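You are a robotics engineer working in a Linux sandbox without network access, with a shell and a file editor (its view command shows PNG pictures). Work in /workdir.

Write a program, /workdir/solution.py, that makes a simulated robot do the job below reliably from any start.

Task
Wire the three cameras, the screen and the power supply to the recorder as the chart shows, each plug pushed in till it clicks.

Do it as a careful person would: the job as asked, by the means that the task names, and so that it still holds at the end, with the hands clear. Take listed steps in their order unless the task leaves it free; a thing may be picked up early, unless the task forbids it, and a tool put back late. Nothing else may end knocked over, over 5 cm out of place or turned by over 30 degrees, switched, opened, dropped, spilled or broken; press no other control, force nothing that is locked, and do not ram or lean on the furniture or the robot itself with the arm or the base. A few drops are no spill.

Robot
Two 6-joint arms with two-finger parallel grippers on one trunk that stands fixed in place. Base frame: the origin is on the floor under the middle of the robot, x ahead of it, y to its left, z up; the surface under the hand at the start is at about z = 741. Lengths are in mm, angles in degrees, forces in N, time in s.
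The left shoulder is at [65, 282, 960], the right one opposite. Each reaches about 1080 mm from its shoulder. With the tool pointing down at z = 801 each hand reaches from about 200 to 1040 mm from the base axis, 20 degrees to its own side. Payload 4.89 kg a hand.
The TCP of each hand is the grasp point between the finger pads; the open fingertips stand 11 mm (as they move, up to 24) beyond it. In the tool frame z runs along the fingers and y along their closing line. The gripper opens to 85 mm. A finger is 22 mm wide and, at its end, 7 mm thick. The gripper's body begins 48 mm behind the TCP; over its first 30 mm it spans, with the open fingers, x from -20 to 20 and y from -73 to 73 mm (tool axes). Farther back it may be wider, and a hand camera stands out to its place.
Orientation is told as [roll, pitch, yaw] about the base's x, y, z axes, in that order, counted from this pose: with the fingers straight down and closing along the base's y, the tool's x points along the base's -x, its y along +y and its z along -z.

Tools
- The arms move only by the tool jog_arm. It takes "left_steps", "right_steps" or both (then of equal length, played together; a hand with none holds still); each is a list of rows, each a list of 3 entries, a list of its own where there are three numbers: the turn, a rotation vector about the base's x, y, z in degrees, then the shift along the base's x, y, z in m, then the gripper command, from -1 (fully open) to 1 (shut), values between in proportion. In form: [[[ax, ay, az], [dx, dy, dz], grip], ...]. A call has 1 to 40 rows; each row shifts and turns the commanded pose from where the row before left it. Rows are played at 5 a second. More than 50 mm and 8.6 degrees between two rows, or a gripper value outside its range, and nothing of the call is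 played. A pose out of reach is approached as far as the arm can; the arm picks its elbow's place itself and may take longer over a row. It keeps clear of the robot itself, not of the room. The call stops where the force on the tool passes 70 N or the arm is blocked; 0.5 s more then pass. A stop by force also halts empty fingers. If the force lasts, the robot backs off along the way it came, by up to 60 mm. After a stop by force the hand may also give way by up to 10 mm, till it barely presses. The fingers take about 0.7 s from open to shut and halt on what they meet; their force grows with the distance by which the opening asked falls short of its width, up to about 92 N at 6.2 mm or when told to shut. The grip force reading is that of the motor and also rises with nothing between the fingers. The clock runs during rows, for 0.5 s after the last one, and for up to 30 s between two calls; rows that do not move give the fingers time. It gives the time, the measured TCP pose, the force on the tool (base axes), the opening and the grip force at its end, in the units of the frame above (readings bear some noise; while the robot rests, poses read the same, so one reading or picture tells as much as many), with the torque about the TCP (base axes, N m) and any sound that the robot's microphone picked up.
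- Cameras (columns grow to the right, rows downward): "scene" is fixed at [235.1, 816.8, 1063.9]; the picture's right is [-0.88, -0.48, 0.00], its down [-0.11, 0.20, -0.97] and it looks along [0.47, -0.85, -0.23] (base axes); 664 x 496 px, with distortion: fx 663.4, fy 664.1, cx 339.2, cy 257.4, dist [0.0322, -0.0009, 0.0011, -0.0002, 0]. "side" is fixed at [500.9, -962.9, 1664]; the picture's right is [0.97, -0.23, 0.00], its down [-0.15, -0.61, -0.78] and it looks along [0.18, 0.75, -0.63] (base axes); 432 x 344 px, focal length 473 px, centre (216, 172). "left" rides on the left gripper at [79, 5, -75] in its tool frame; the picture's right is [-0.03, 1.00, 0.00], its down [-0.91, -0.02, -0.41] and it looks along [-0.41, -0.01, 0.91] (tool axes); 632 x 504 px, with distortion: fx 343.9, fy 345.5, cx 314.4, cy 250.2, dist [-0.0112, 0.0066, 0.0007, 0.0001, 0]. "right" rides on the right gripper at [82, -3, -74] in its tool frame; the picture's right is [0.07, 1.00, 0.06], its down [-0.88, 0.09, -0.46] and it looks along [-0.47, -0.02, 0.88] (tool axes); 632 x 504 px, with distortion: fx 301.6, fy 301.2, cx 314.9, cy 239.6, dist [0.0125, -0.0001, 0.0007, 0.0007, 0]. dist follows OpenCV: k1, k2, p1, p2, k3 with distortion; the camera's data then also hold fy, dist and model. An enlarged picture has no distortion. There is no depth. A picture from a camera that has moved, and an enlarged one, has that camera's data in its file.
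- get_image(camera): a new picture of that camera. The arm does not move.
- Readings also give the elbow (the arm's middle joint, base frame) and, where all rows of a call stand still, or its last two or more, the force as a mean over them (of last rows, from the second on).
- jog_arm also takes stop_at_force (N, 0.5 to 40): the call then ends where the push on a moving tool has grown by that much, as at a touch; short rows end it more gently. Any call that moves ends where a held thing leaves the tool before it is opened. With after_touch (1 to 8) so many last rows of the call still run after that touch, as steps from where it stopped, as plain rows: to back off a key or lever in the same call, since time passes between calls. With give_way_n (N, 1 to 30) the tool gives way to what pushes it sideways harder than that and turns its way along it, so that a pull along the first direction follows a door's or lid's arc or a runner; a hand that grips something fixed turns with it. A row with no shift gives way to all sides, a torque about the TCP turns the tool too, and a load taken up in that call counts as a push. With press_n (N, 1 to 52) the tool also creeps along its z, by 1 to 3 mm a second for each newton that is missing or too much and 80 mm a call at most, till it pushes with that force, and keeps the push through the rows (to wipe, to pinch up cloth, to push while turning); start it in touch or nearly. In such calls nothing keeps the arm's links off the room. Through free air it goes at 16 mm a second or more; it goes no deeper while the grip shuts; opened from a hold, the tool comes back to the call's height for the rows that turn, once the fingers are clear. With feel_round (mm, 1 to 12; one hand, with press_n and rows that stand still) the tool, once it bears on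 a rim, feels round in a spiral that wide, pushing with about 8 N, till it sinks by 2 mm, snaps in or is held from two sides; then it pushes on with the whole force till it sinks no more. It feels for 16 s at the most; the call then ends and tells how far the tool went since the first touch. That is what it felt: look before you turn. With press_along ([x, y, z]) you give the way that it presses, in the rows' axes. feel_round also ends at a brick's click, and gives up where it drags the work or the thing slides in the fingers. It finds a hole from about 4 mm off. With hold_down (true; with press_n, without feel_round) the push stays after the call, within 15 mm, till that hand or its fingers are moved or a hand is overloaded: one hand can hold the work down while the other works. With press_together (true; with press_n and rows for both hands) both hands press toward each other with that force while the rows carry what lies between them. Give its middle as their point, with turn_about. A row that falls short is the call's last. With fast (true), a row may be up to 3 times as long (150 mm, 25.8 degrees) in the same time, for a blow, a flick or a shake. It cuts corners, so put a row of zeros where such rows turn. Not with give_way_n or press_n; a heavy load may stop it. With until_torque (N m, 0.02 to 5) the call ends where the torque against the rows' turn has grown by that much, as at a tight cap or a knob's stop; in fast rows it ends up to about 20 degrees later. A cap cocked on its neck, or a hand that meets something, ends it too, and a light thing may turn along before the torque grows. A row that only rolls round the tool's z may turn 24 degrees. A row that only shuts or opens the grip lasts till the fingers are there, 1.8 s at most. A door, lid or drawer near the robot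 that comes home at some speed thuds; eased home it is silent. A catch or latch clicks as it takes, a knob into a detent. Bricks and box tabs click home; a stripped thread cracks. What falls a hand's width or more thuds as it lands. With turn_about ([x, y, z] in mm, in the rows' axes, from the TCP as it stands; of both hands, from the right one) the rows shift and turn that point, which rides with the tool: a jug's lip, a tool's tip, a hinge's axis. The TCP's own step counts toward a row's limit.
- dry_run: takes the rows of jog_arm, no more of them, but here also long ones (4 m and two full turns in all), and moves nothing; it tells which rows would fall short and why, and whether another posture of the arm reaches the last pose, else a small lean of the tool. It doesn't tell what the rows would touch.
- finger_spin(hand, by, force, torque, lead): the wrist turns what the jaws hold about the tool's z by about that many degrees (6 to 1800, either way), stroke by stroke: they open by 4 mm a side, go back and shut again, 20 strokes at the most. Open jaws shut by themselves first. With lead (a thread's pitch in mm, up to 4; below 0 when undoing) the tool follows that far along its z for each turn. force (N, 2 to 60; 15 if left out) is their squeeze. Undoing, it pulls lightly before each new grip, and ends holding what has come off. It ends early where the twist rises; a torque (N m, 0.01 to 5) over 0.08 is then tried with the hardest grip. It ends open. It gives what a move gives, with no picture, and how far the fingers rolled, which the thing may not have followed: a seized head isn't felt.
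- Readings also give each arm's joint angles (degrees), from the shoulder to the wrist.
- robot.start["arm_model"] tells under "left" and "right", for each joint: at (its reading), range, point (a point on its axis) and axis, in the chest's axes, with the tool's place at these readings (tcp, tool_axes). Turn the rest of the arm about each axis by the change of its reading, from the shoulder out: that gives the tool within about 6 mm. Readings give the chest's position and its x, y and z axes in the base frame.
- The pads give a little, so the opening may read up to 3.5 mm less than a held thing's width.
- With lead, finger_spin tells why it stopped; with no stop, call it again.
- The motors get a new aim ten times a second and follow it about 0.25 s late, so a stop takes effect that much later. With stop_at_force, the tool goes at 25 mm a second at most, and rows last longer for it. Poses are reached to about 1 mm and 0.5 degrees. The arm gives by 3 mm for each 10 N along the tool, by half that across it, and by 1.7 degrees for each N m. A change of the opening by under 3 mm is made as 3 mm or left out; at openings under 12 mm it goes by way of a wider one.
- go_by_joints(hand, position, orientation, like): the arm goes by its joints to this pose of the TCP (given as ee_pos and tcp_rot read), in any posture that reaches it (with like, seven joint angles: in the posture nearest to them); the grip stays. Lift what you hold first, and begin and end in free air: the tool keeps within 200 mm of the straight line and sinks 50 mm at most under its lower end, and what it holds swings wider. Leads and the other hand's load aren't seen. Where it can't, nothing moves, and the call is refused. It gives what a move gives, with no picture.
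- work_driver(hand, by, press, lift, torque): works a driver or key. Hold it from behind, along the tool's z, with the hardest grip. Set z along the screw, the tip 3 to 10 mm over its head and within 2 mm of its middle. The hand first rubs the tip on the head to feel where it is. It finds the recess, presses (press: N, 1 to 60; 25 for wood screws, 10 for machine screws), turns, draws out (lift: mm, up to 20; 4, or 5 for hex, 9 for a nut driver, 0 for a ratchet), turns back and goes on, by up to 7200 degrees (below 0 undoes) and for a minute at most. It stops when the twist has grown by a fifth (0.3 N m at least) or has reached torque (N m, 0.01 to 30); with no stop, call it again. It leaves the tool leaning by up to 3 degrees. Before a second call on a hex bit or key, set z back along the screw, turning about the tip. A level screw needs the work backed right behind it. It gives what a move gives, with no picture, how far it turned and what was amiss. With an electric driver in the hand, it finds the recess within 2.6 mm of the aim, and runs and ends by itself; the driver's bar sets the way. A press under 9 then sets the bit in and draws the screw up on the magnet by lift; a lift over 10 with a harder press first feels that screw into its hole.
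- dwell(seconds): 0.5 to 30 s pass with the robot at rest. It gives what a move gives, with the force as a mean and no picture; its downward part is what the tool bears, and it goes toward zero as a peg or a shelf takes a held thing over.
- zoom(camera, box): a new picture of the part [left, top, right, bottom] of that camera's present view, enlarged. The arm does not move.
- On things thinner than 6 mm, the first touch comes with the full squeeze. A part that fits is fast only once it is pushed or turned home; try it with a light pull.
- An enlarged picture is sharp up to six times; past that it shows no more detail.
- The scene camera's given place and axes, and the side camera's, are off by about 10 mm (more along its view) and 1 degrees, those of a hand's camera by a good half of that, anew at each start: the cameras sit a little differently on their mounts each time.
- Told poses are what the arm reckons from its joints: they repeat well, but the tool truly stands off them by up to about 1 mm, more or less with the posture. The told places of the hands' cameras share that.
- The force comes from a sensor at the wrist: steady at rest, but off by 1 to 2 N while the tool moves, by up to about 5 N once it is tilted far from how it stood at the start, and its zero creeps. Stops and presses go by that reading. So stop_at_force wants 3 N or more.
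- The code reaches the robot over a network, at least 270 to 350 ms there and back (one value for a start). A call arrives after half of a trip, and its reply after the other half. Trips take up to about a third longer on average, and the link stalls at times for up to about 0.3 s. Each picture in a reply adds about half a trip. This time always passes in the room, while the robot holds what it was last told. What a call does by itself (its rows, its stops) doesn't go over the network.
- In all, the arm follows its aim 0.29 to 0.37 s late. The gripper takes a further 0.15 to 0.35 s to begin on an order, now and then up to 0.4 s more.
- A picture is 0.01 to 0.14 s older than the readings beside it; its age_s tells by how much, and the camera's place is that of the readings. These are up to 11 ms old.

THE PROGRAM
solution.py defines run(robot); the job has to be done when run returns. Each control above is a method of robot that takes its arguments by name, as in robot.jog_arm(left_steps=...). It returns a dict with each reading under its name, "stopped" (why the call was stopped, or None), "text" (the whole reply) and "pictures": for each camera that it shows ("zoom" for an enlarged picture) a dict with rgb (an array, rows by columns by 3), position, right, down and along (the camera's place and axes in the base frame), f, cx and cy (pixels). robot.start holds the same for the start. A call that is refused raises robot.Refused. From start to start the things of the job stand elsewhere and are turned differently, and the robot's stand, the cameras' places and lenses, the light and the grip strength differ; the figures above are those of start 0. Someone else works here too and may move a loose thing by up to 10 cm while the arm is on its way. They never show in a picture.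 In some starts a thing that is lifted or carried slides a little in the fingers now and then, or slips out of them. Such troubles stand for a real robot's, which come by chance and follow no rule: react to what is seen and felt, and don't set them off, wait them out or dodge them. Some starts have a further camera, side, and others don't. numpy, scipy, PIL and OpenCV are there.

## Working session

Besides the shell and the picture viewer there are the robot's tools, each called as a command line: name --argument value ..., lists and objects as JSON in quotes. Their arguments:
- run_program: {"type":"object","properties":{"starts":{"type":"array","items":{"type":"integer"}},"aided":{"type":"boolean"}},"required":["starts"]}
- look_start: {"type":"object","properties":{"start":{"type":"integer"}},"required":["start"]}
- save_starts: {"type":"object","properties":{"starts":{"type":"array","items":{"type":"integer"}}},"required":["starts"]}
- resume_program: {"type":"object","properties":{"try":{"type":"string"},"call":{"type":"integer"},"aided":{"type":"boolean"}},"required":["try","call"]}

Start 0 reads:
time_s: 0.0
left_ee_pos: [651.0, 305.6, 1107.0]
left_tcp_rot: [0.0, 0.0, 0.0]
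left_wrist_force: [0.0, 0.0, 0.0]
left_ft_torque: [0.0, 0.0, 0.0]
left_grip_width: 85.2
left_grasp_force: 0.0
left_joint angles: [-1.9, 13.0, 0.0, 80.6, 93.6, 90.0, -1.9]
left_elbow: [155.9, 415.9, 1374.1]
right_ee_pos: [539.6, -151.7, 1093.2]
right_tcp_rot: [0.0, 0.0, 0.0]
right_wrist_force: [0.0, 0.0, 0.0]
right_ft_torque: [0.0, 0.0, 0.0]
right_grip_width: 85.2
right_grasp_force: 0.0
right_joint angles: [15.1, 5.9, 0.0, 91.0, 96.9, 90.0, 15.1]
right_elbow: [100.0, -401.9, 1383.1]
chest position: [-0.0, -0.0, 960.0]
chest axes: [[1.0, 0.0, 0.0], [0.0, 1.0, 0.0], [0.0, 0.0, 1.0]]
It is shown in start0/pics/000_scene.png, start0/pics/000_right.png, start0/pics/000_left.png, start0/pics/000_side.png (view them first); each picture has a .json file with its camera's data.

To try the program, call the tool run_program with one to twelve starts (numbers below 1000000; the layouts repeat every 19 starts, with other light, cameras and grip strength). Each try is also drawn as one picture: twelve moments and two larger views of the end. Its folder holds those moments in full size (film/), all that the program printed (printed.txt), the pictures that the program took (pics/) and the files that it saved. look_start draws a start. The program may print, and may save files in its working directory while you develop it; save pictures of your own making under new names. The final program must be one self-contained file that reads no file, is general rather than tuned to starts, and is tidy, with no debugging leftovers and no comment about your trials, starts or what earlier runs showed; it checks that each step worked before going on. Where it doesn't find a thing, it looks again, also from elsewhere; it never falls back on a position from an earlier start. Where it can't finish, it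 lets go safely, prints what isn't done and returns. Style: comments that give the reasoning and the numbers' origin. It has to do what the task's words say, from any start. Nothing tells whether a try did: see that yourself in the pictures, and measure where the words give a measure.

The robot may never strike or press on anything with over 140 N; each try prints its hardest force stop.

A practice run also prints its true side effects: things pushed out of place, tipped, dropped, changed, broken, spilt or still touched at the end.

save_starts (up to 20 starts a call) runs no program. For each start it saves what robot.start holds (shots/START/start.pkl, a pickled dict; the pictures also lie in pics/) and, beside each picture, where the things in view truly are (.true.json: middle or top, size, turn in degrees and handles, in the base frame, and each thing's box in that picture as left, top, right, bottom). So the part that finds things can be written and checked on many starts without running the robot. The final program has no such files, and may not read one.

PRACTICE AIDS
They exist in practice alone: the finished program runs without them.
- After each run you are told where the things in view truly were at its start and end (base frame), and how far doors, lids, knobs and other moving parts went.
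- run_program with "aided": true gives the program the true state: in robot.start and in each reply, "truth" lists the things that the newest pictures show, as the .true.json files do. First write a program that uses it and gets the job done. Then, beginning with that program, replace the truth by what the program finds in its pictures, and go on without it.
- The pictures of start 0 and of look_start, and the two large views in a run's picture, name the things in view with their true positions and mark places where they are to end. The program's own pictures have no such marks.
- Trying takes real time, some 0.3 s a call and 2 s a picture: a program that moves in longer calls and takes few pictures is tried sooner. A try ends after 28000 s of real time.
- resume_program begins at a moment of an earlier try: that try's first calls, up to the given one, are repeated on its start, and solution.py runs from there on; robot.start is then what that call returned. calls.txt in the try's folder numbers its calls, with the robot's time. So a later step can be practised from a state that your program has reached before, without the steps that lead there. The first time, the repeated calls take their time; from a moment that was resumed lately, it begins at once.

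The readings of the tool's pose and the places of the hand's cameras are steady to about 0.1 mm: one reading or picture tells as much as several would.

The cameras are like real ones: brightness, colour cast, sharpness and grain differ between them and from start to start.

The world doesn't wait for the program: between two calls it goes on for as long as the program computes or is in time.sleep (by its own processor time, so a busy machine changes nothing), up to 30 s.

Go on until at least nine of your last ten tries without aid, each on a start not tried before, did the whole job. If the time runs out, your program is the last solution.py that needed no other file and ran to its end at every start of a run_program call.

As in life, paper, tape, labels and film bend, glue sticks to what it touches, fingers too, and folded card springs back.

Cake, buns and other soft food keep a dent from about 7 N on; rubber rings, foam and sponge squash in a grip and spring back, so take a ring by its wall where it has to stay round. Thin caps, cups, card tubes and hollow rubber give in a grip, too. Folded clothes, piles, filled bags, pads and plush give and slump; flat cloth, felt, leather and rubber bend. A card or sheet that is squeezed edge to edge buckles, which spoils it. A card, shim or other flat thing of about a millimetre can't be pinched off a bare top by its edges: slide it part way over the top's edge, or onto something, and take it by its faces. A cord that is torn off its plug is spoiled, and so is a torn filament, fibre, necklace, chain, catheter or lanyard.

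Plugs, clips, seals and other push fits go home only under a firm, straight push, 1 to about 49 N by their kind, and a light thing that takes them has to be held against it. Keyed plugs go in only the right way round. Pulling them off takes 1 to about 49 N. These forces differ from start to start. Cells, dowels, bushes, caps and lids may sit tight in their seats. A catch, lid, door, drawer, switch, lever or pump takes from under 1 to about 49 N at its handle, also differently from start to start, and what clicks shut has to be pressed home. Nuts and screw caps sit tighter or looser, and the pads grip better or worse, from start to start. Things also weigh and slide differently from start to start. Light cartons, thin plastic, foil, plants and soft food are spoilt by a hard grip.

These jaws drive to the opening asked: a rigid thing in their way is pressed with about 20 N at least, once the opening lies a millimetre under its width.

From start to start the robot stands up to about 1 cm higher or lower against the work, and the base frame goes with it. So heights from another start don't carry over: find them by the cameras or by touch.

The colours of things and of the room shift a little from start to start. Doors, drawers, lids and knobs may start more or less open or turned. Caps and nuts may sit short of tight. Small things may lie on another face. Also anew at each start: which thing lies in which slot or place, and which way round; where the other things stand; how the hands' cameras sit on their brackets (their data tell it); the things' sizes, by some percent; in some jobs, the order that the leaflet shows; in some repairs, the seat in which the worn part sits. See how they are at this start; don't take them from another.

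```bash
cd /workdir; ls -laR . | head -50; cat start0/pics/*.json; nproc; free -g; python3 -V
```

```text
.:
total 16
drwxr-xr-x  4 agent agent 4096 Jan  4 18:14 .
drwxr-xr-x 22 root  root  4096 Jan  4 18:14 ..
drwxr-xr-x  2 agent agent 4096 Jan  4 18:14 pics
drwxr-xr-x  3 agent agent 4096 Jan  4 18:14 start0

./pics:
total 8
drwxr-xr-x 2 agent agent 4096 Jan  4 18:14 .
drwxr-xr-x 4 agent agent 4096 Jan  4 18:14 ..

./start0:
total 12
drwxr-xr-x 3 agent agent 4096 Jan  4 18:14 .
drwxr-xr-x 4 agent agent 4096 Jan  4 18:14 ..
drwxr-xr-x 2 agent agent 4096 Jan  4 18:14 pics

./start0/pics:
total 1552
drwxr-xr-x 2 agent agent   4096 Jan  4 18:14 .
drwxr-xr-x 3 agent agent   4096 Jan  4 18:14 ..
-rw-r--r-- 1 agent agent    275 Jan  1  1970 000_left.json
-rw-r--r-- 1 agent agent 409584 Jan  1  1970 000_left.png
-rw-r--r-- 1 agent agent    277 Jan  1  1970 000_right.json
-rw-r--r-- 1 agent agent 470221 Jan  1  1970 000_right.png
-rw-r--r-- 1 agent agent    274 Jan  1  1970 000_scene.json
-rw-r--r-- 1 agent agent 456277 Jan  1  1970 000_scene.png
-rw-r--r-- 1 agent agent    196 Jan  1  1970 000_side.json
-rw-r--r-- 1 agent agent 223232 Jan  1  1970 000_side.png
{"position": [571.7, 310.6, 1181.7], "right": [0.0254, 0.9996, 0.0002], "down": [0.9125, -0.0233, 0.4085], "along": [0.4084, -0.0102, -0.9127], "f": 343.9, "cx": 314.4, "cy": 250.2, "fy": 345.5, "dist": [-0.0112, 0.0066, 0.0007, 0.0001, 0], "model": "radial", "age_s": 0.026}{"position": [456.6, -155.3, 1168.0], "right": [-0.0728, 0.9952, -0.0648], "down": [0.8817, 0.0946, 0.4622], "along": [0.4662, -0.0235, -0.8844], "f": 301.6, "cx": 314.9, "cy": 239.6, "fy": 301.2, "dist": [0.0125, -0.0001, 0.0007, 0.0007, 0], "model": "radial", "age_s": 0.044}{"position": [235.1, 816.8, 1063.9], "right": [-0.8773, -0.48, 0.0], "down":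 [-0.1091, 0.1995, -0.9738], "along": [0.4674, -0.8543, -0.2274], "f": 663.4, "cx": 339.2, "cy": 257.4, "fy": 664.1, "dist": [0.0322, -0.0009, 0.0011, -0.0002, 0], "model": "radial", "age_s": 0.088}{"position": [500.9, -962.9, 1664.0], "right": [0.973, -0.2307, 0.0], "down": [-0.1457, -0.6144, -0.7755], "along": [0.1789, 0.7545, -0.6314], "f": 472.6, "cx": 216.0, "cy": 172.0, "age_s": 0.082}2
               total        used        free      shared  buff/cache   available
Mem:               3           0           3           0           0           3
Swap:              0           0           0
Python 3.13.15
```

View /workdir/start0/pics/000_scene.png

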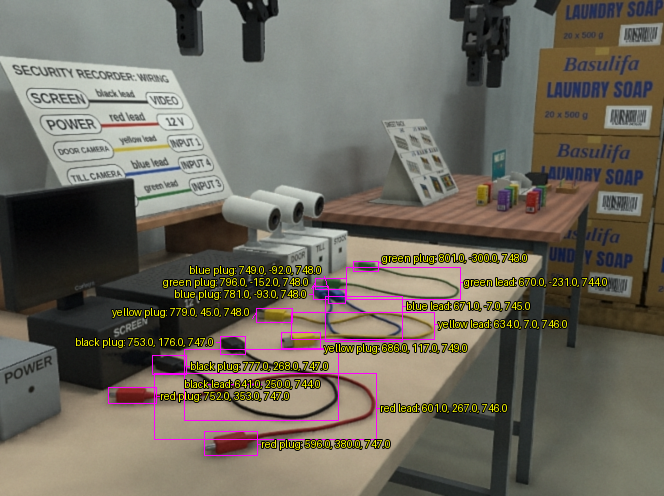

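View /workdir/start0/pics/000_right.png

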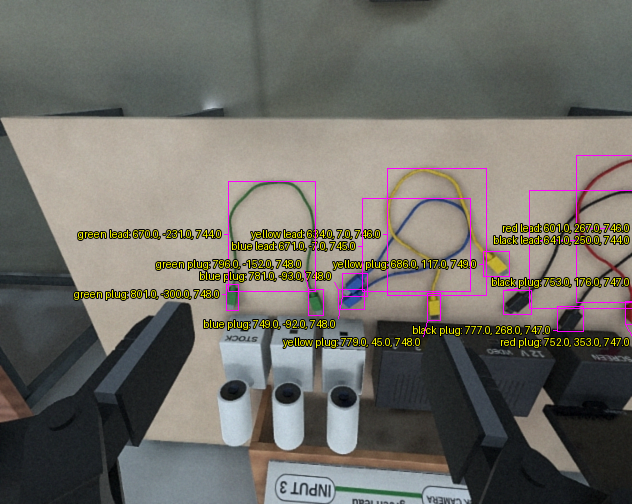

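View /workdir/start0/pics/000_left.png

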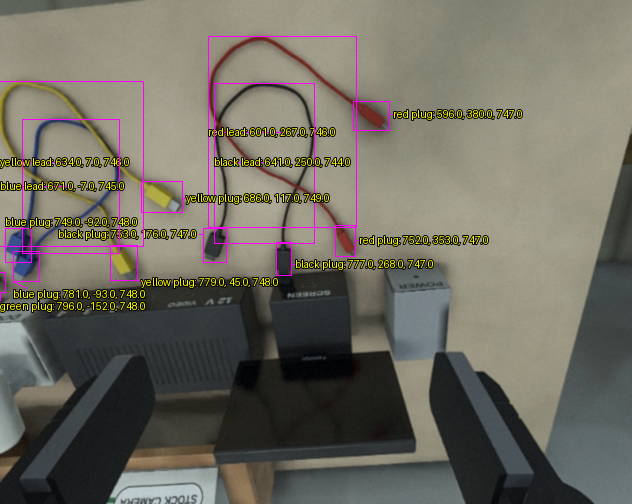

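View /workdir/start0/pics/000_side.png

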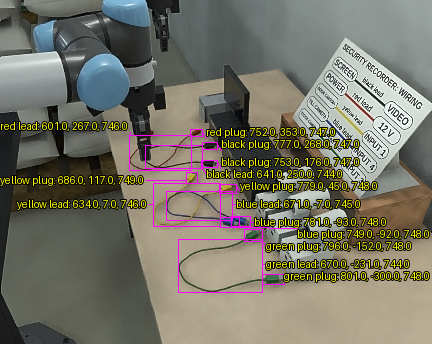

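save_starts --starts '[0,1,2,3,4,5,6,7,8,9,10,11,12,13,14,15,16,17,18,19]'

```text
shots/0: start.pkl, pics/000_scene.true.json, pics/000_right.true.json, pics/000_left.true.json, pics/000_side.true.json
shots/1: start.pkl, pics/000_scene.true.json, pics/000_right.true.json, pics/000_left.true.json, pics/000_side.true.json
shots/2: start.pkl, pics/000_scene.true.json, pics/000_right.true.json, pics/000_left.true.json, pics/000_side.true.json
shots/3: start.pkl, pics/000_scene.true.json, pics/000_right.true.json, pics/000_left.true.json, pics/000_side.true.json
shots/4: start.pkl, pics/000_scene.true.json, pics/000_right.true.json, pics/000_left.true.json, pics/000_side.true.json
shots/5: start.pkl, pics/000_scene.true.json, pics/000_right.true.json, pics/000_left.true.json, pics/000_side.true.json
shots/6: start.pkl, pics/000_scene.true.json, pics/000_right.true.json, pics/000_left.true.json, pics/000_side.true.json
shots/7: start.pkl, pics/000_scene.true.json, pics/000_right.true.json, pics/000_left.true.json, pics/000_side.true.json
shots/8: start.pkl, pics/000_scene.true.json, pics/000_right.true.json, pics/000_left.true.json, pics/000_side.true.json
shots/9: start.pkl, pics/000_scene.true.json, pics/000_right.true.json, pics/000_left.true.json, pics/000_side.true.json
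shots/10: start.pkl, pics/000_scene.true.json, pics/000_right.true.json, pics/000_left.true.json, pics/000_side.true.json
shots/11: start.pkl, pics/000_scene.true.json, pics/000_right.true.json, pics/000_left.true.json, pics/000_side.true.json
shots/12: start.pkl, pics/000_scene.true.json, pics/000_right.true.json, pics/000_left.true.json, pics/000_side.true.json
shots/13: start.pkl, pics/000_scene.true.json, pics/000_right.true.json, pics/000_left.true.json, pics/000_side.true.json
shots/14: start.pkl, pics/000_scene.true.json, pics/000_right.true.json, pics/000_left.true.json, pics/000_side.true.json
shots/15: start.pkl, pics/000_scene.true.json, pics/000_right.true.json, pics/000_left.true.json, pics/000_side.true.json
shots/16: start.pkl, pics/000_scene.true.json, pics/000_right.true.json, pics/000_left.true.json, pics/000_side.true.json
shots/17: start.pkl, pics/000_scene.true.json, pics/000_right.true.json, pics/000_left.true.json, pics/000_side.true.json
shots/18: start.pkl, pics/000_scene.true.json, pics/000_right.true.json, pics/000_left.true.json, pics/000_side.true.json
shots/19: start.pkl, pics/000_scene.true.json, pics/000_right.true.json, pics/000_left.true.json, pics/000_side.true.json
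```

```bash
cd /workdir; ls shots/0 shots/0/pics; cat shots/0/pics/000_scene.true.json; echo; python3 -c "
import pickle
d=pickle.load(open('shots/0/start.pkl','rb'))
for k,v in d.items():
    if k=='pictures':
        for c,p in v.items(): print(c,{a:(b if a!='rgb' else b.shape) for a,b in p.items()})
    else: print(k,v)
"; pip list 2>/dev/null; fc-list | head -30; which gcc g++ cc
```

```text
shots/0:
pics
start.pkl

shots/0/pics:
000_left.json
000_left.png
000_left.true.json
000_right.json
000_right.png
000_right.true.json
000_scene.json
000_scene.png
000_scene.true.json
000_side.json
000_side.png
000_side.true.json
{"time_s": 0.0, "things": [{"name": "red lead", "centre": [601.0, 267.0, 746.0], "corners": [[583.0, 194.0, 746.0], [732.0, 342.0, 747.0], [583.0, 362.0, 747.0], [514.0, 253.0, 743.0]], "top_z": 748.0, "box": [154, 373, 376, 439]}, {"name": "red plug", "centre": [596.0, 380.0, 747.0], "size": [13.0, 13.0, 50.0], "yaw": -35.0, "tilt": 90, "foot_top_z": [741.0, 754.0], "box": [204, 431, 257, 455]}, {"name": "red plug", "centre": [752.0, 353.0, 747.0], "size": [13.0, 13.0, 50.0], "yaw": -61.0, "tilt": 90, "foot_top_z": [741.0, 754.0], "box": [108, 387, 156, 403]}, {"name": "black lead", "centre": [641.0, 250.0, 744.0], "corners": [[733.0, 185.0, 747.0], [754.0, 269.0, 747.0], [578.0, 301.0, 743.0], [567.0, 230.0, 743.0]], "top_z": 747.0, "box": [184, 349, 338, 420]}, {"name": "black plug", "centre": [777.0, 268.0, 747.0], "size": [21.0, 13.0, 49.0], "yaw": -93.0, "tilt": 90, "foot_top_z": [741.0, 754.0], "box": [152, 355, 186, 374]}, {"name": "black plug", "centre": [753.0, 176.0, 747.0], "size": [21.0, 13.0, 49.0], "yaw": -114.0, "tilt": 90, "foot_top_z": [741.0, 754.0], "box": [220, 336, 245, 354]}, {"name": "yellow lead", "centre": [634.0, 7.0, 746.0],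 "corners": [[599.0, -60.0, 744.0], [755.0, 39.0, 748.0], [670.0, 98.0, 749.0], [554.0, -17.0, 743.0]], "top_z": 749.0, "box": [291, 312, 434, 339]}, {"name": "yellow plug", "centre": [686.0, 117.0, 749.0], "size": [17.0, 15.0, 53.0], "yaw": -39.0, "tilt": 89, "foot_top_z": [741.0, 757.0], "box": [281, 332, 320, 348]}, {"name": "yellow plug", "centre": [779.0, 45.0, 748.0], "size": [17.0, 15.0, 53.0], "yaw": -73.0, "tilt": 90, "foot_top_z": [741.0, 756.0], "box": [256, 308, 292, 322]}, {"name": "blue lead", "centre": [671.0, -7.0, 745.0], "corners": [[762.0, -77.0, 748.0], [762.0, -77.0, 748.0], [632.0, 63.0, 743.0], [596.0, -6.0, 743.0]], "top_z": 749.0, "box": [325, 296, 402, 341]}, {"name": "blue plug", "centre": [781.0, -93.0, 748.0], "size": [17.0, 15.0, 53.0], "yaw": -131.0, "tilt": 90, "foot_top_z": [741.0, 756.0], "box": [313, 286, 328, 299]}, {"name": "blue plug", "centre": [749.0, -92.0, 748.0], "size": [17.0, 15.0, 53.0], "yaw": -126.0, "tilt": 90, "foot_top_z": [741.0, 756.0], "box": [328, 289, 345, 303]}, {"name": "green lead", "centre": [670.0, -231.0, 744.0], "corners": [[777.0, -297.0, 748.0], [773.0, -161.0, 748.0], [596.0, -194.0, 743.0], [607.0, -265.0, 743.0]], "top_z": 748.0, "box": [346, 267, 460, 299]}, {"name": "green plug", "centre": [796.0, -152.0, 748.0], "size": [17.0, 15.0, 53.0], "yaw": -69.0, "tilt": 90, "foot_top_z": [741.0, 756.0], "box": [315, 278, 346, 289]}, {"name": "green plug", "centre": [801.0, -300.0, 748.0], "size": [17.0, 15.0, 53.0], "yaw": -98.0, "tilt": 90, "foot_top_z": [741.0, 756.0], "box": [353, 261, 378, 271]}]}
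stopped None
text time_s: 0.0
left_ee_pos: [651.0, 305.6, 1107.0]
left_tcp_rot: [0.0, 0.0, 0.0]
left_wrist_force: [0.0, 0.0, 0.0]
left_ft_torque: [0.0, 0.0, 0.0]
left_grip_width: 85.2
left_grasp_force: 0.0
left_joint angles: [-1.9, 13.0, 0.0, 80.6, 93.6, 90.0, -1.9]
left_elbow: [155.9, 415.9, 1374.1]
right_ee_pos: [539.6, -151.7, 1093.2]
right_tcp_rot: [0.0, 0.0, 0.0]
right_wrist_force: [0.0, 0.0, 0.0]
right_ft_torque: [0.0, 0.0, 0.0]
right_grip_width: 85.2
right_grasp_force: 0.0
right_joint angles: [15.1, 5.9, 0.0, 91.0, 96.9, 90.0, 15.1]
right_elbow: [100.0, -401.9, 1383.1]
chest position: [-0.0, -0.0, 960.0]
chest axes: [[1.0, 0.0, 0.0], [0.0, 1.0, 0.0], [0.0, 0.0, 1.0]]
time_s 0.0
left_ee_pos [651.0, 305.6, 1107.0]
left_tcp_rot [0.0, 0.0, 0.0]
left_wrist_force [0.0, 0.0, 0.0]
left_ft_torque [0.0, 0.0, 0.0]
left_grip_width 85.2
left_grasp_force 0.0
left_joint angles [-1.9, 13.0, 0.0, 80.6, 93.6, 90.0, -1.9]
left_elbow [155.9, 415.9, 1374.1]
right_ee_pos [539.6, -151.7, 1093.2]
right_tcp_rot [0.0, 0.0, 0.0]
right_wrist_force [0.0, 0.0, 0.0]
right_ft_torque [0.0, 0.0, 0.0]
right_grip_width 85.2
right_grasp_force 0.0
right_joint angles [15.1, 5.9, 0.0, 91.0, 96.9, 90.0, 15.1]
right_elbow [100.0, -401.9, 1383.1]
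chest position [-0.0, -0.0, 960.0]
chest axes [[1.0, 0.0, 0.0], [0.0, 1.0, 0.0], [0.0, 0.0, 1.0]]
scene {'position': array([ 235.1,  816.8, 1063.9]), 'right': array([-0.8773, -0.48  ,  0.    ]), 'down': array([-0.1091,  0.1995, -0.9738]), 'along': array([ 0.4674, -0.8543, -0.2274]), 'f': 663.4, 'cx': 339.2, 'cy': 257.4, 'fy': 664.1, 'dist': array([ 0.0322, -0.0009,  0.0011, -0.0002,  0.    ]), 'model': 'radial', 'age_s': 0.088, 'rgb': (496, 664, 3)}
right {'position': array([ 456.6, -155.3, 1168. ]), 'right': array([-0.0728,  0.9952, -0.0648]), 'down': array([0.8817, 0.0946, 0.4622]), 'along': array([ 0.4662, -0.0235, -0.8844]), 'f': 301.6, 'cx': 314.9, 'cy': 239.6, 'fy': 301.2, 'dist': array([ 0.0125, -0.0001,  0.0007,  0.0007,  0.    ]), 'model': 'radial', 'age_s': 0.044, 'rgb': (504, 632, 3)}
left {'position': array([ 571.7,  310.6, 1181.7]), 'right': array([2.540e-02, 9.996e-01, 2.000e-04]), 'down': array([ 0.9125, -0.0233,  0.4085]), 'along': array([ 0.4084, -0.0102, -0.9127]), 'f': 343.9, 'cx': 314.4, 'cy': 250.2, 'fy': 345.5, 'dist': array([-0.0112,  0.0066,  0.0007,  0.0001,  0.    ]), 'model': 'radial', 'age_s': 0.026, 'rgb': (504, 632, 3)}
side {'position': array([ 500.9, -962.9, 1664. ]), 'right': array([ 0.973 , -0.2307,  0.    ]), 'down': array([-0.1457, -0.6144, -0.7755]), 'along': array([ 0.1789,  0.7545, -0.6314]), 'f': 472.6, 'cx': 216.0, 'cy': 172.0, 'age_s': 0.082, 'rgb': (344, 432, 3)}
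arm_model {'left': {'at': [-1.91, 13.03, 0.0, 80.59, 93.62, 90.0, -1.9], 'range': [[-170.0, 170.0], [-95.0, 112.0], [0.0, 0.0], [2.0, 164.0], [-66.0, 273.0], [-170.0, 170.0], [-175.0, 175.0]], 'point': [[60.0, 420.0, 0.0], [64.6, 282.1, 0.0], [64.6, 282.1, 0.0], [156.0, 416.2, 414.0], [547.0, 429.2, 389.3], [551.3, 302.3, 389.3], [651.2, 305.6, 289.2]], 'axis': [[0.0, 0.0, -1.0], [-0.0333, 0.9994, 0.0], [0.0, 0.0, 0.0], [-0.0333, 0.9994, 0.0], [0.0333, -0.9994, 0.0], [0.9994, 0.0333, -0.0001], [0.0001, 0.0001, 1.0]], 'slides': [False, False, False, False, False, False, False], 'tcp': [651.2, 305.6, 147.2], 'tool_axes': [[-1.0, -0.0001, 0.0001], [-0.0001, 1.0, -0.0001], [-0.0001, -0.0001, -1.0]]}, 'right': {'at': [15.11, 5.91, 0.0, 91.03, 96.93, 89.99, 15.08], 'range': [[-170.0, 170.0], [-95.0, 112.0], [0.0, 0.0], [2.0, 164.0], [-66.0, 273.0], [-170.0, 170.0], [-175.0, 175.0]], 'point': [[60.0, -420.0, 0.0], [24.0, -286.8, 0.0], [24.0, -286.8, 0.0], [100.4, -401.8, 422.7], [476.1, -300.4, 375.4], [443.0, -177.8, 375.4], [539.5, -151.7, 275.4]], 'axis': [[0.0, 0.0, 1.0], [-0.2606, 0.9654, 0.0], [0.0, 0.0, 0.0], [-0.2606, 0.9654, 0.0], [0.2606, -0.9654, 0.0], [-0.9654, -0.2606, 0.0002], [-0.0002, 0.0001, -1.0]], 'slides': [False, False, False, False, False, False, False], 'tcp': [539.5, -151.7, 133.3], 'tool_axes': [[-1.0, -0.0004, 0.0002], [-0.0004, 1.0, 0.0001], [-0.0002, 0.0001, -1.0]]}}bash: fc-list: command not found
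which: no gcc in (/usr/local/sbin:/usr/local/bin:/usr/sbin:/usr/bin:/sbin:/bin)
which: no g++ in (/usr/local/sbin:/usr/local/bin:/usr/sbin:/usr/bin:/sbin:/bin)
which: no cc in (/usr/local/sbin:/usr/local/bin:/usr/sbin:/usr/bin:/sbin:/bin)
```

```bash
cd /workdir; mkdir -p v; python3 -c "
from PIL import Image
for cam in ['scene','left','right']:
  for g in range(0,20,6):
    ims=[Image.open(f'shots/{i}/pics/000_{cam}.png') for i in range(g,min(g+6,20))]
    print([i.size for i in ims])
    W=Image.new('RGB',(664*3,504*2))
    for k,im in enumerate(ims): W.paste(im,(664*(k%3),504*(k//3)))
    W.save(f'v/{cam}_{g}.png')
"
```

```text
[(664, 496), (664, 496), (664, 496), (664, 496), (664, 496), (664, 496)]
[(664, 496), (664, 496), (664, 496), (664, 496), (664, 496), (664, 496)]
[(664, 496), (664, 496), (664, 496), (664, 496), (664, 496), (664, 496)]
[(664, 496), (664, 496)]
[(632, 504), (632, 504), (632, 504), (632, 504), (632, 504), (632, 504)]
[(632, 504), (632, 504), (632, 504), (632, 504), (632, 504), (632, 504)]
[(632, 504), (632, 504), (632, 504), (632, 504), (632, 504), (632, 504)]
[(632, 504), (632, 504)]
[(632, 504), (632, 504), (632, 504), (632, 504), (632, 504), (632, 504)]
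[(632, 504), (632, 504), (632, 504), (632, 504), (632, 504), (632, 504)]
[(632, 504), (632, 504), (632, 504), (632, 504), (632, 504), (632, 504)]
[(632, 504), (632, 504)]
```

View /workdir/v/scene_0.png

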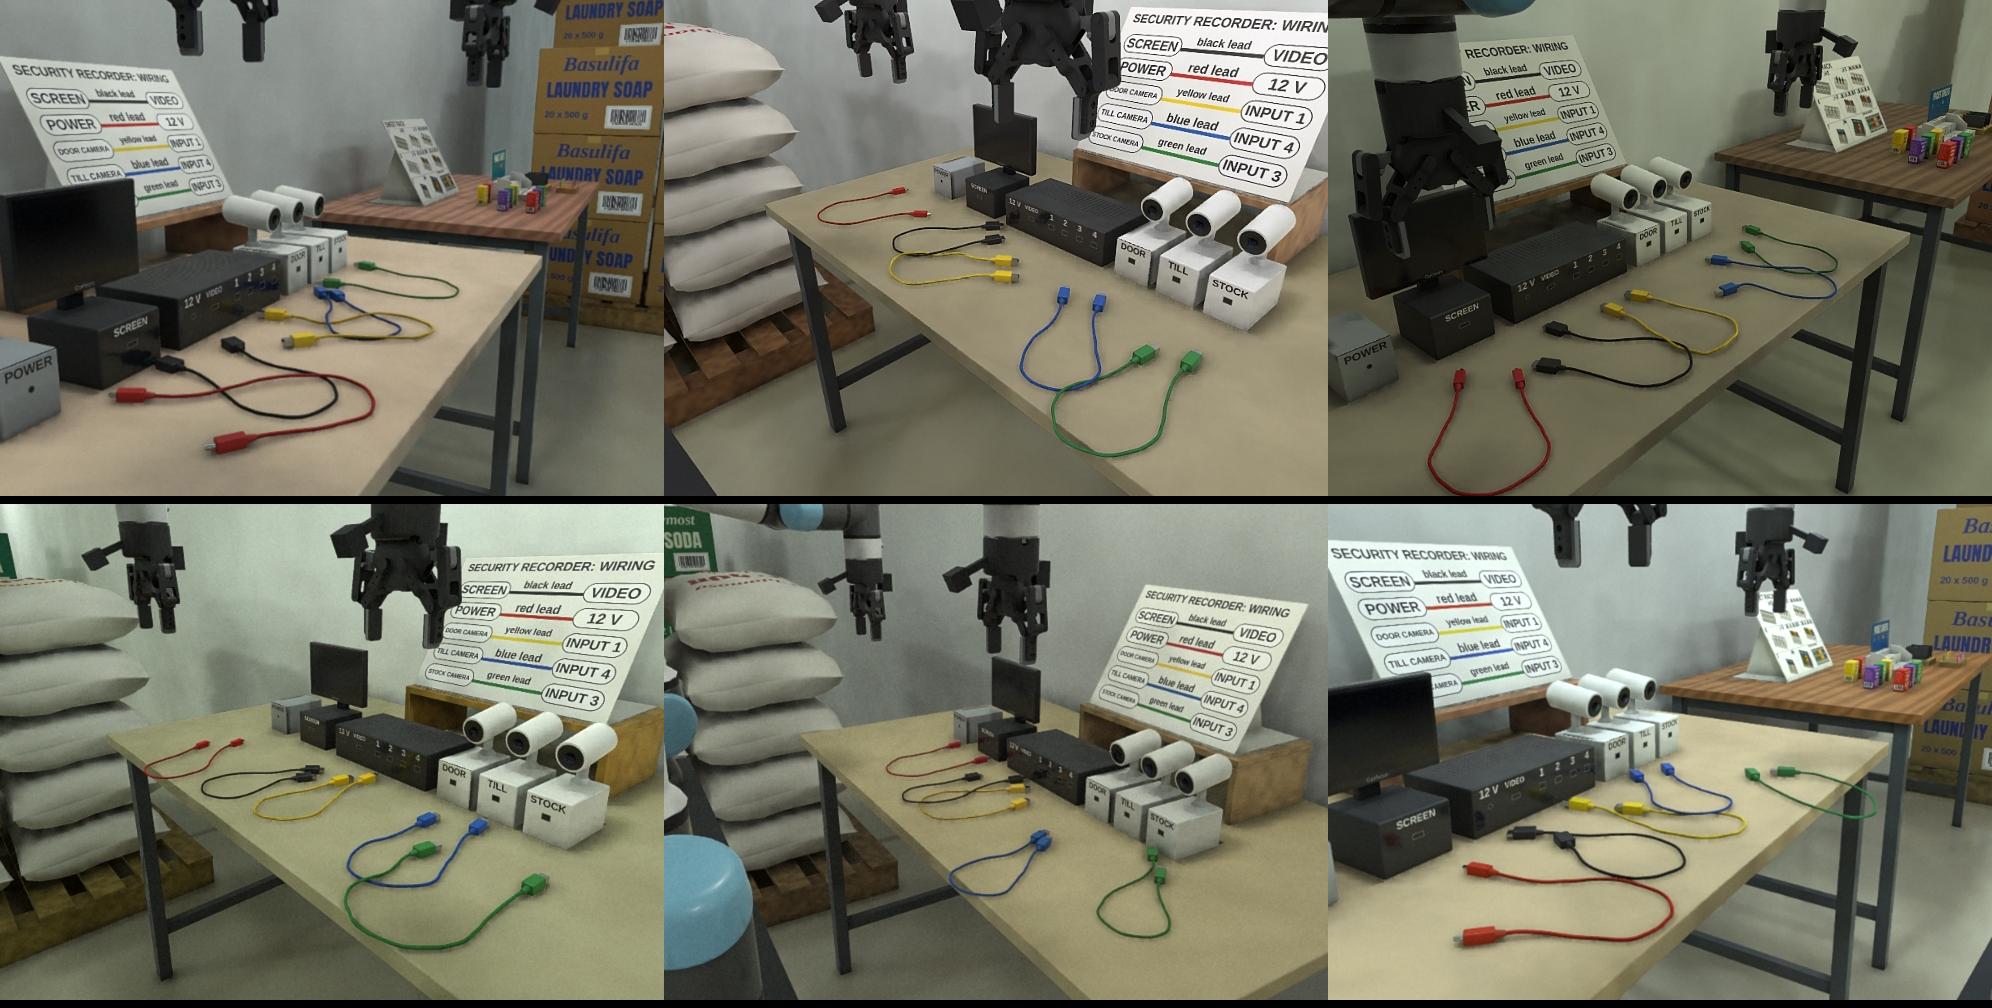

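View /workdir/v/scene_6.png

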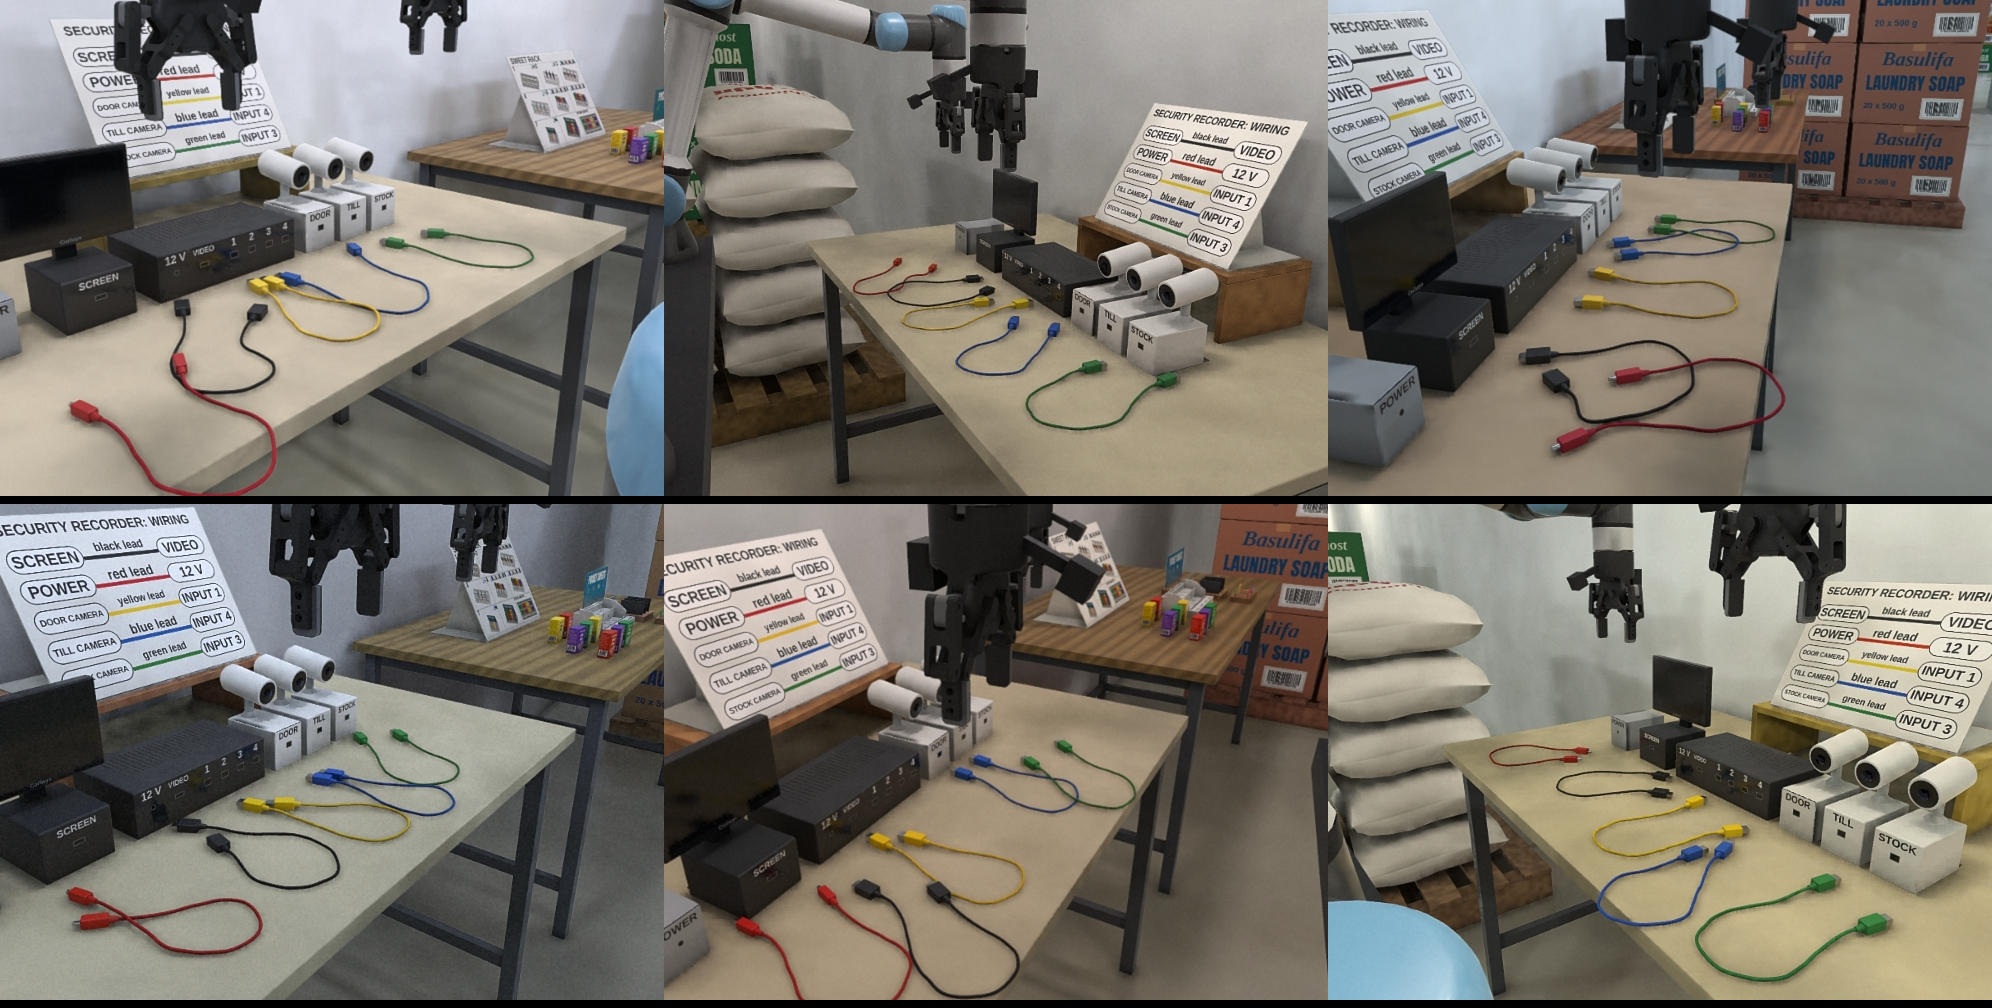

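View /workdir/v/scene_12.png

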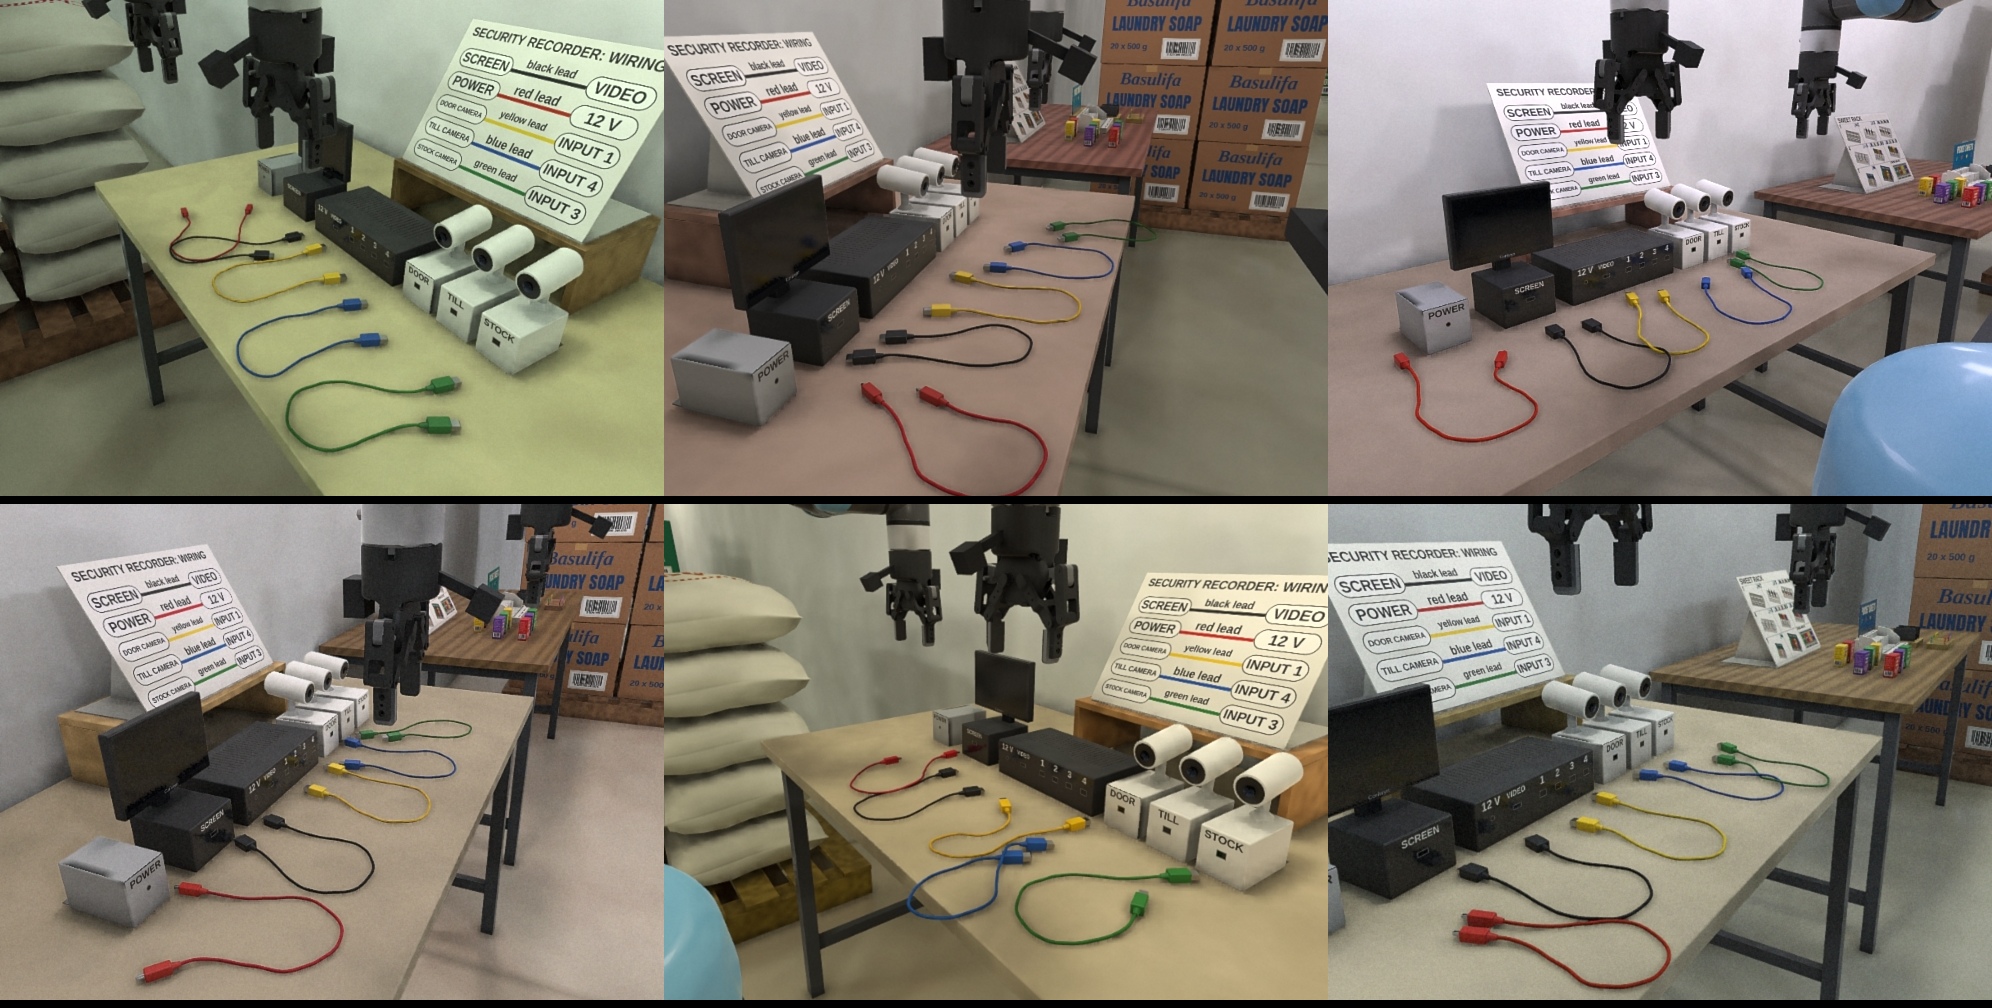

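View /workdir/v/right_0.png

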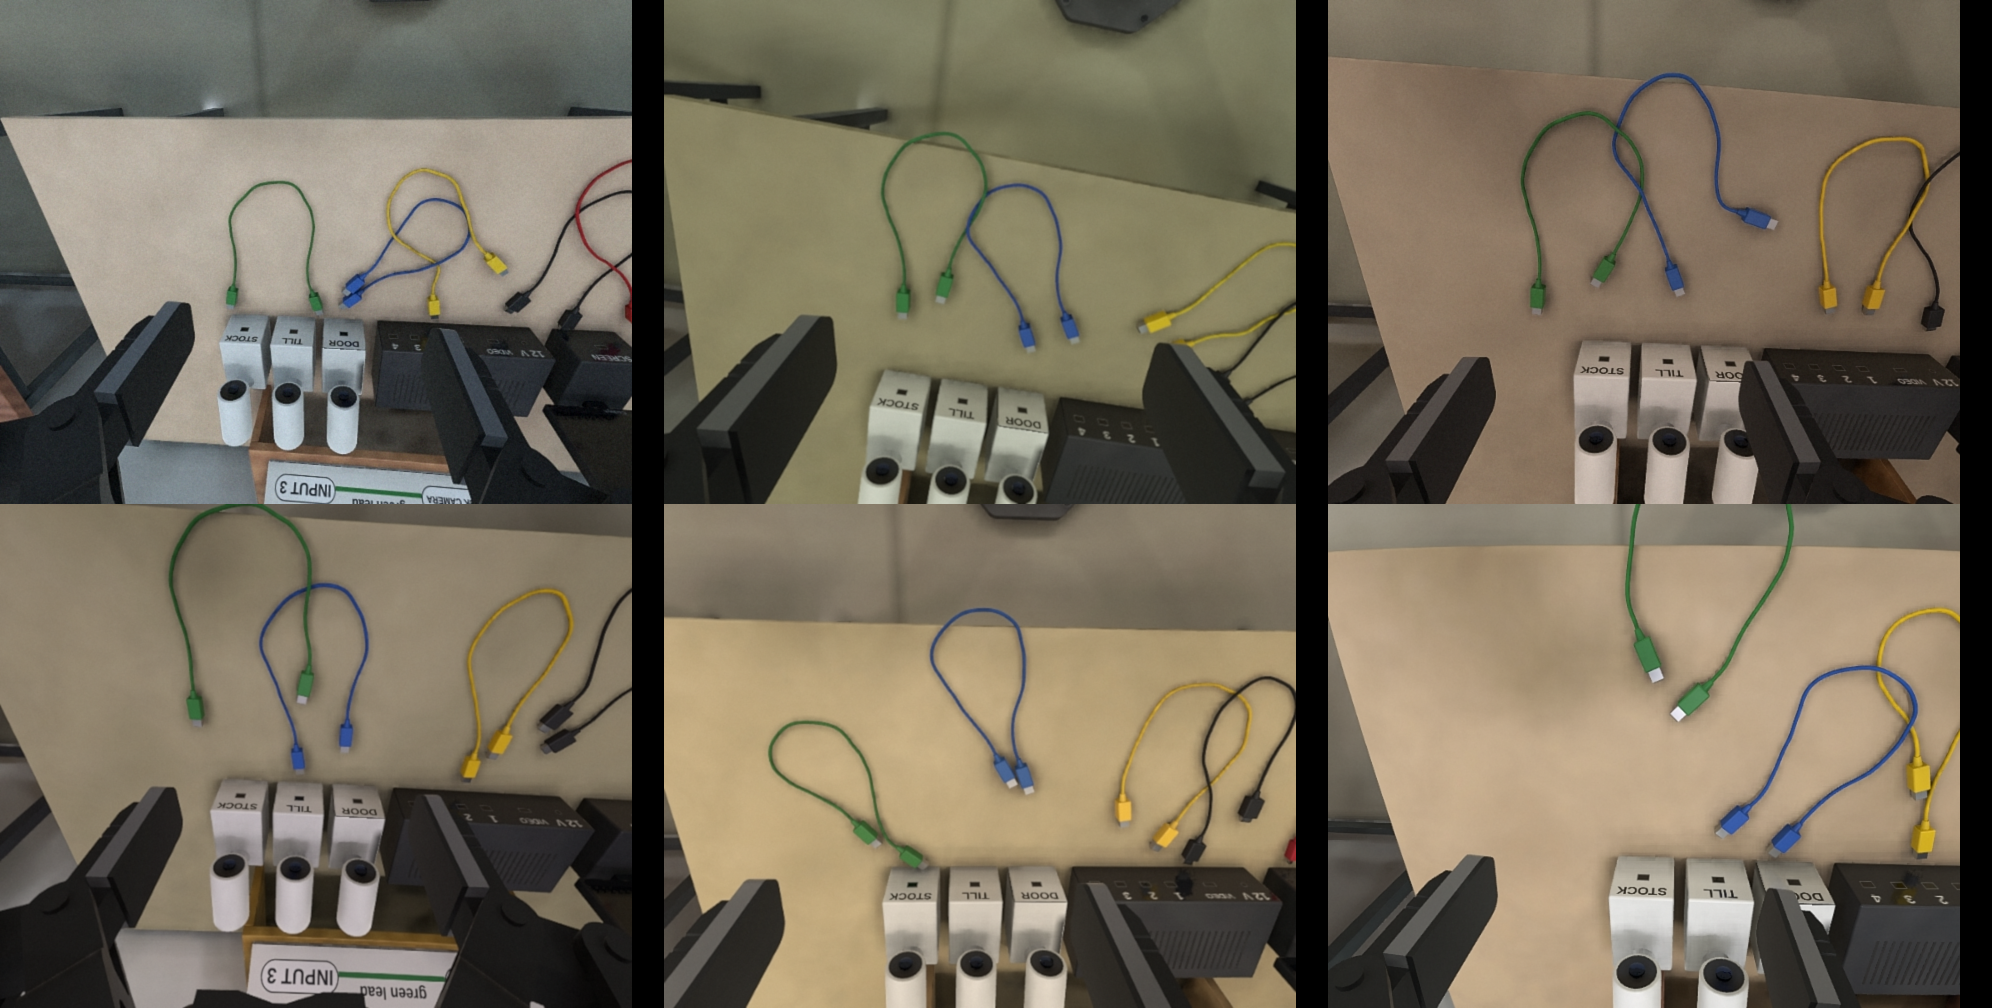

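save_starts --starts '[20,21,22,23,24,25,26,27,28,29,30,31,32,33,34,35,36,37,38,777777]'

```text
shots/20: start.pkl, pics/000_scene.true.json, pics/000_right.true.json, pics/000_left.true.json, pics/000_side.true.json
shots/21: start.pkl, pics/000_scene.true.json, pics/000_right.true.json, pics/000_left.true.json, pics/000_side.true.json
shots/22: start.pkl, pics/000_scene.true.json, pics/000_right.true.json, pics/000_left.true.json, pics/000_side.true.json
shots/23: start.pkl, pics/000_scene.true.json, pics/000_right.true.json, pics/000_left.true.json, pics/000_side.true.json
shots/24: start.pkl, pics/000_scene.true.json, pics/000_right.true.json, pics/000_left.true.json, pics/000_side.true.json
shots/25: start.pkl, pics/000_scene.true.json, pics/000_right.true.json, pics/000_left.true.json, pics/000_side.true.json
shots/26: start.pkl, pics/000_scene.true.json, pics/000_right.true.json, pics/000_left.true.json, pics/000_side.true.json
shots/27: start.pkl, pics/000_scene.true.json, pics/000_right.true.json, pics/000_left.true.json, pics/000_side.true.json
shots/28: start.pkl, pics/000_scene.true.json, pics/000_right.true.json, pics/000_left.true.json, pics/000_side.true.json
shots/29: start.pkl, pics/000_scene.true.json, pics/000_right.true.json, pics/000_left.true.json, pics/000_side.true.json
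shots/30: start.pkl, pics/000_scene.true.json, pics/000_right.true.json, pics/000_left.true.json, pics/000_side.true.json
shots/31: start.pkl, pics/000_scene.true.json, pics/000_right.true.json, pics/000_left.true.json, pics/000_side.true.json
shots/32: start.pkl, pics/000_scene.true.json, pics/000_right.true.json, pics/000_left.true.json, pics/000_side.true.json
shots/33: start.pkl, pics/000_scene.true.json, pics/000_right.true.json, pics/000_left.true.json, pics/000_side.true.json
shots/34: start.pkl, pics/000_scene.true.json, pics/000_right.true.json, pics/000_left.true.json, pics/000_side.true.json
shots/35: start.pkl, pics/000_scene.true.json, pics/000_right.true.json, pics/000_left.true.json, pics/000_side.true.json
shots/36: start.pkl, pics/000_scene.true.json, pics/000_right.true.json, pics/000_left.true.json, pics/000_side.true.json
shots/37: start.pkl, pics/000_scene.true.json, pics/000_right.true.json, pics/000_left.true.json, pics/000_side.true.json
shots/38: start.pkl, pics/000_scene.true.json, pics/000_right.true.json, pics/000_left.true.json, pics/000_side.true.json
shots/777777: start.pkl, pics/000_scene.true.json, pics/000_right.true.json, pics/000_left.true.json, pics/000_side.true.json
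```

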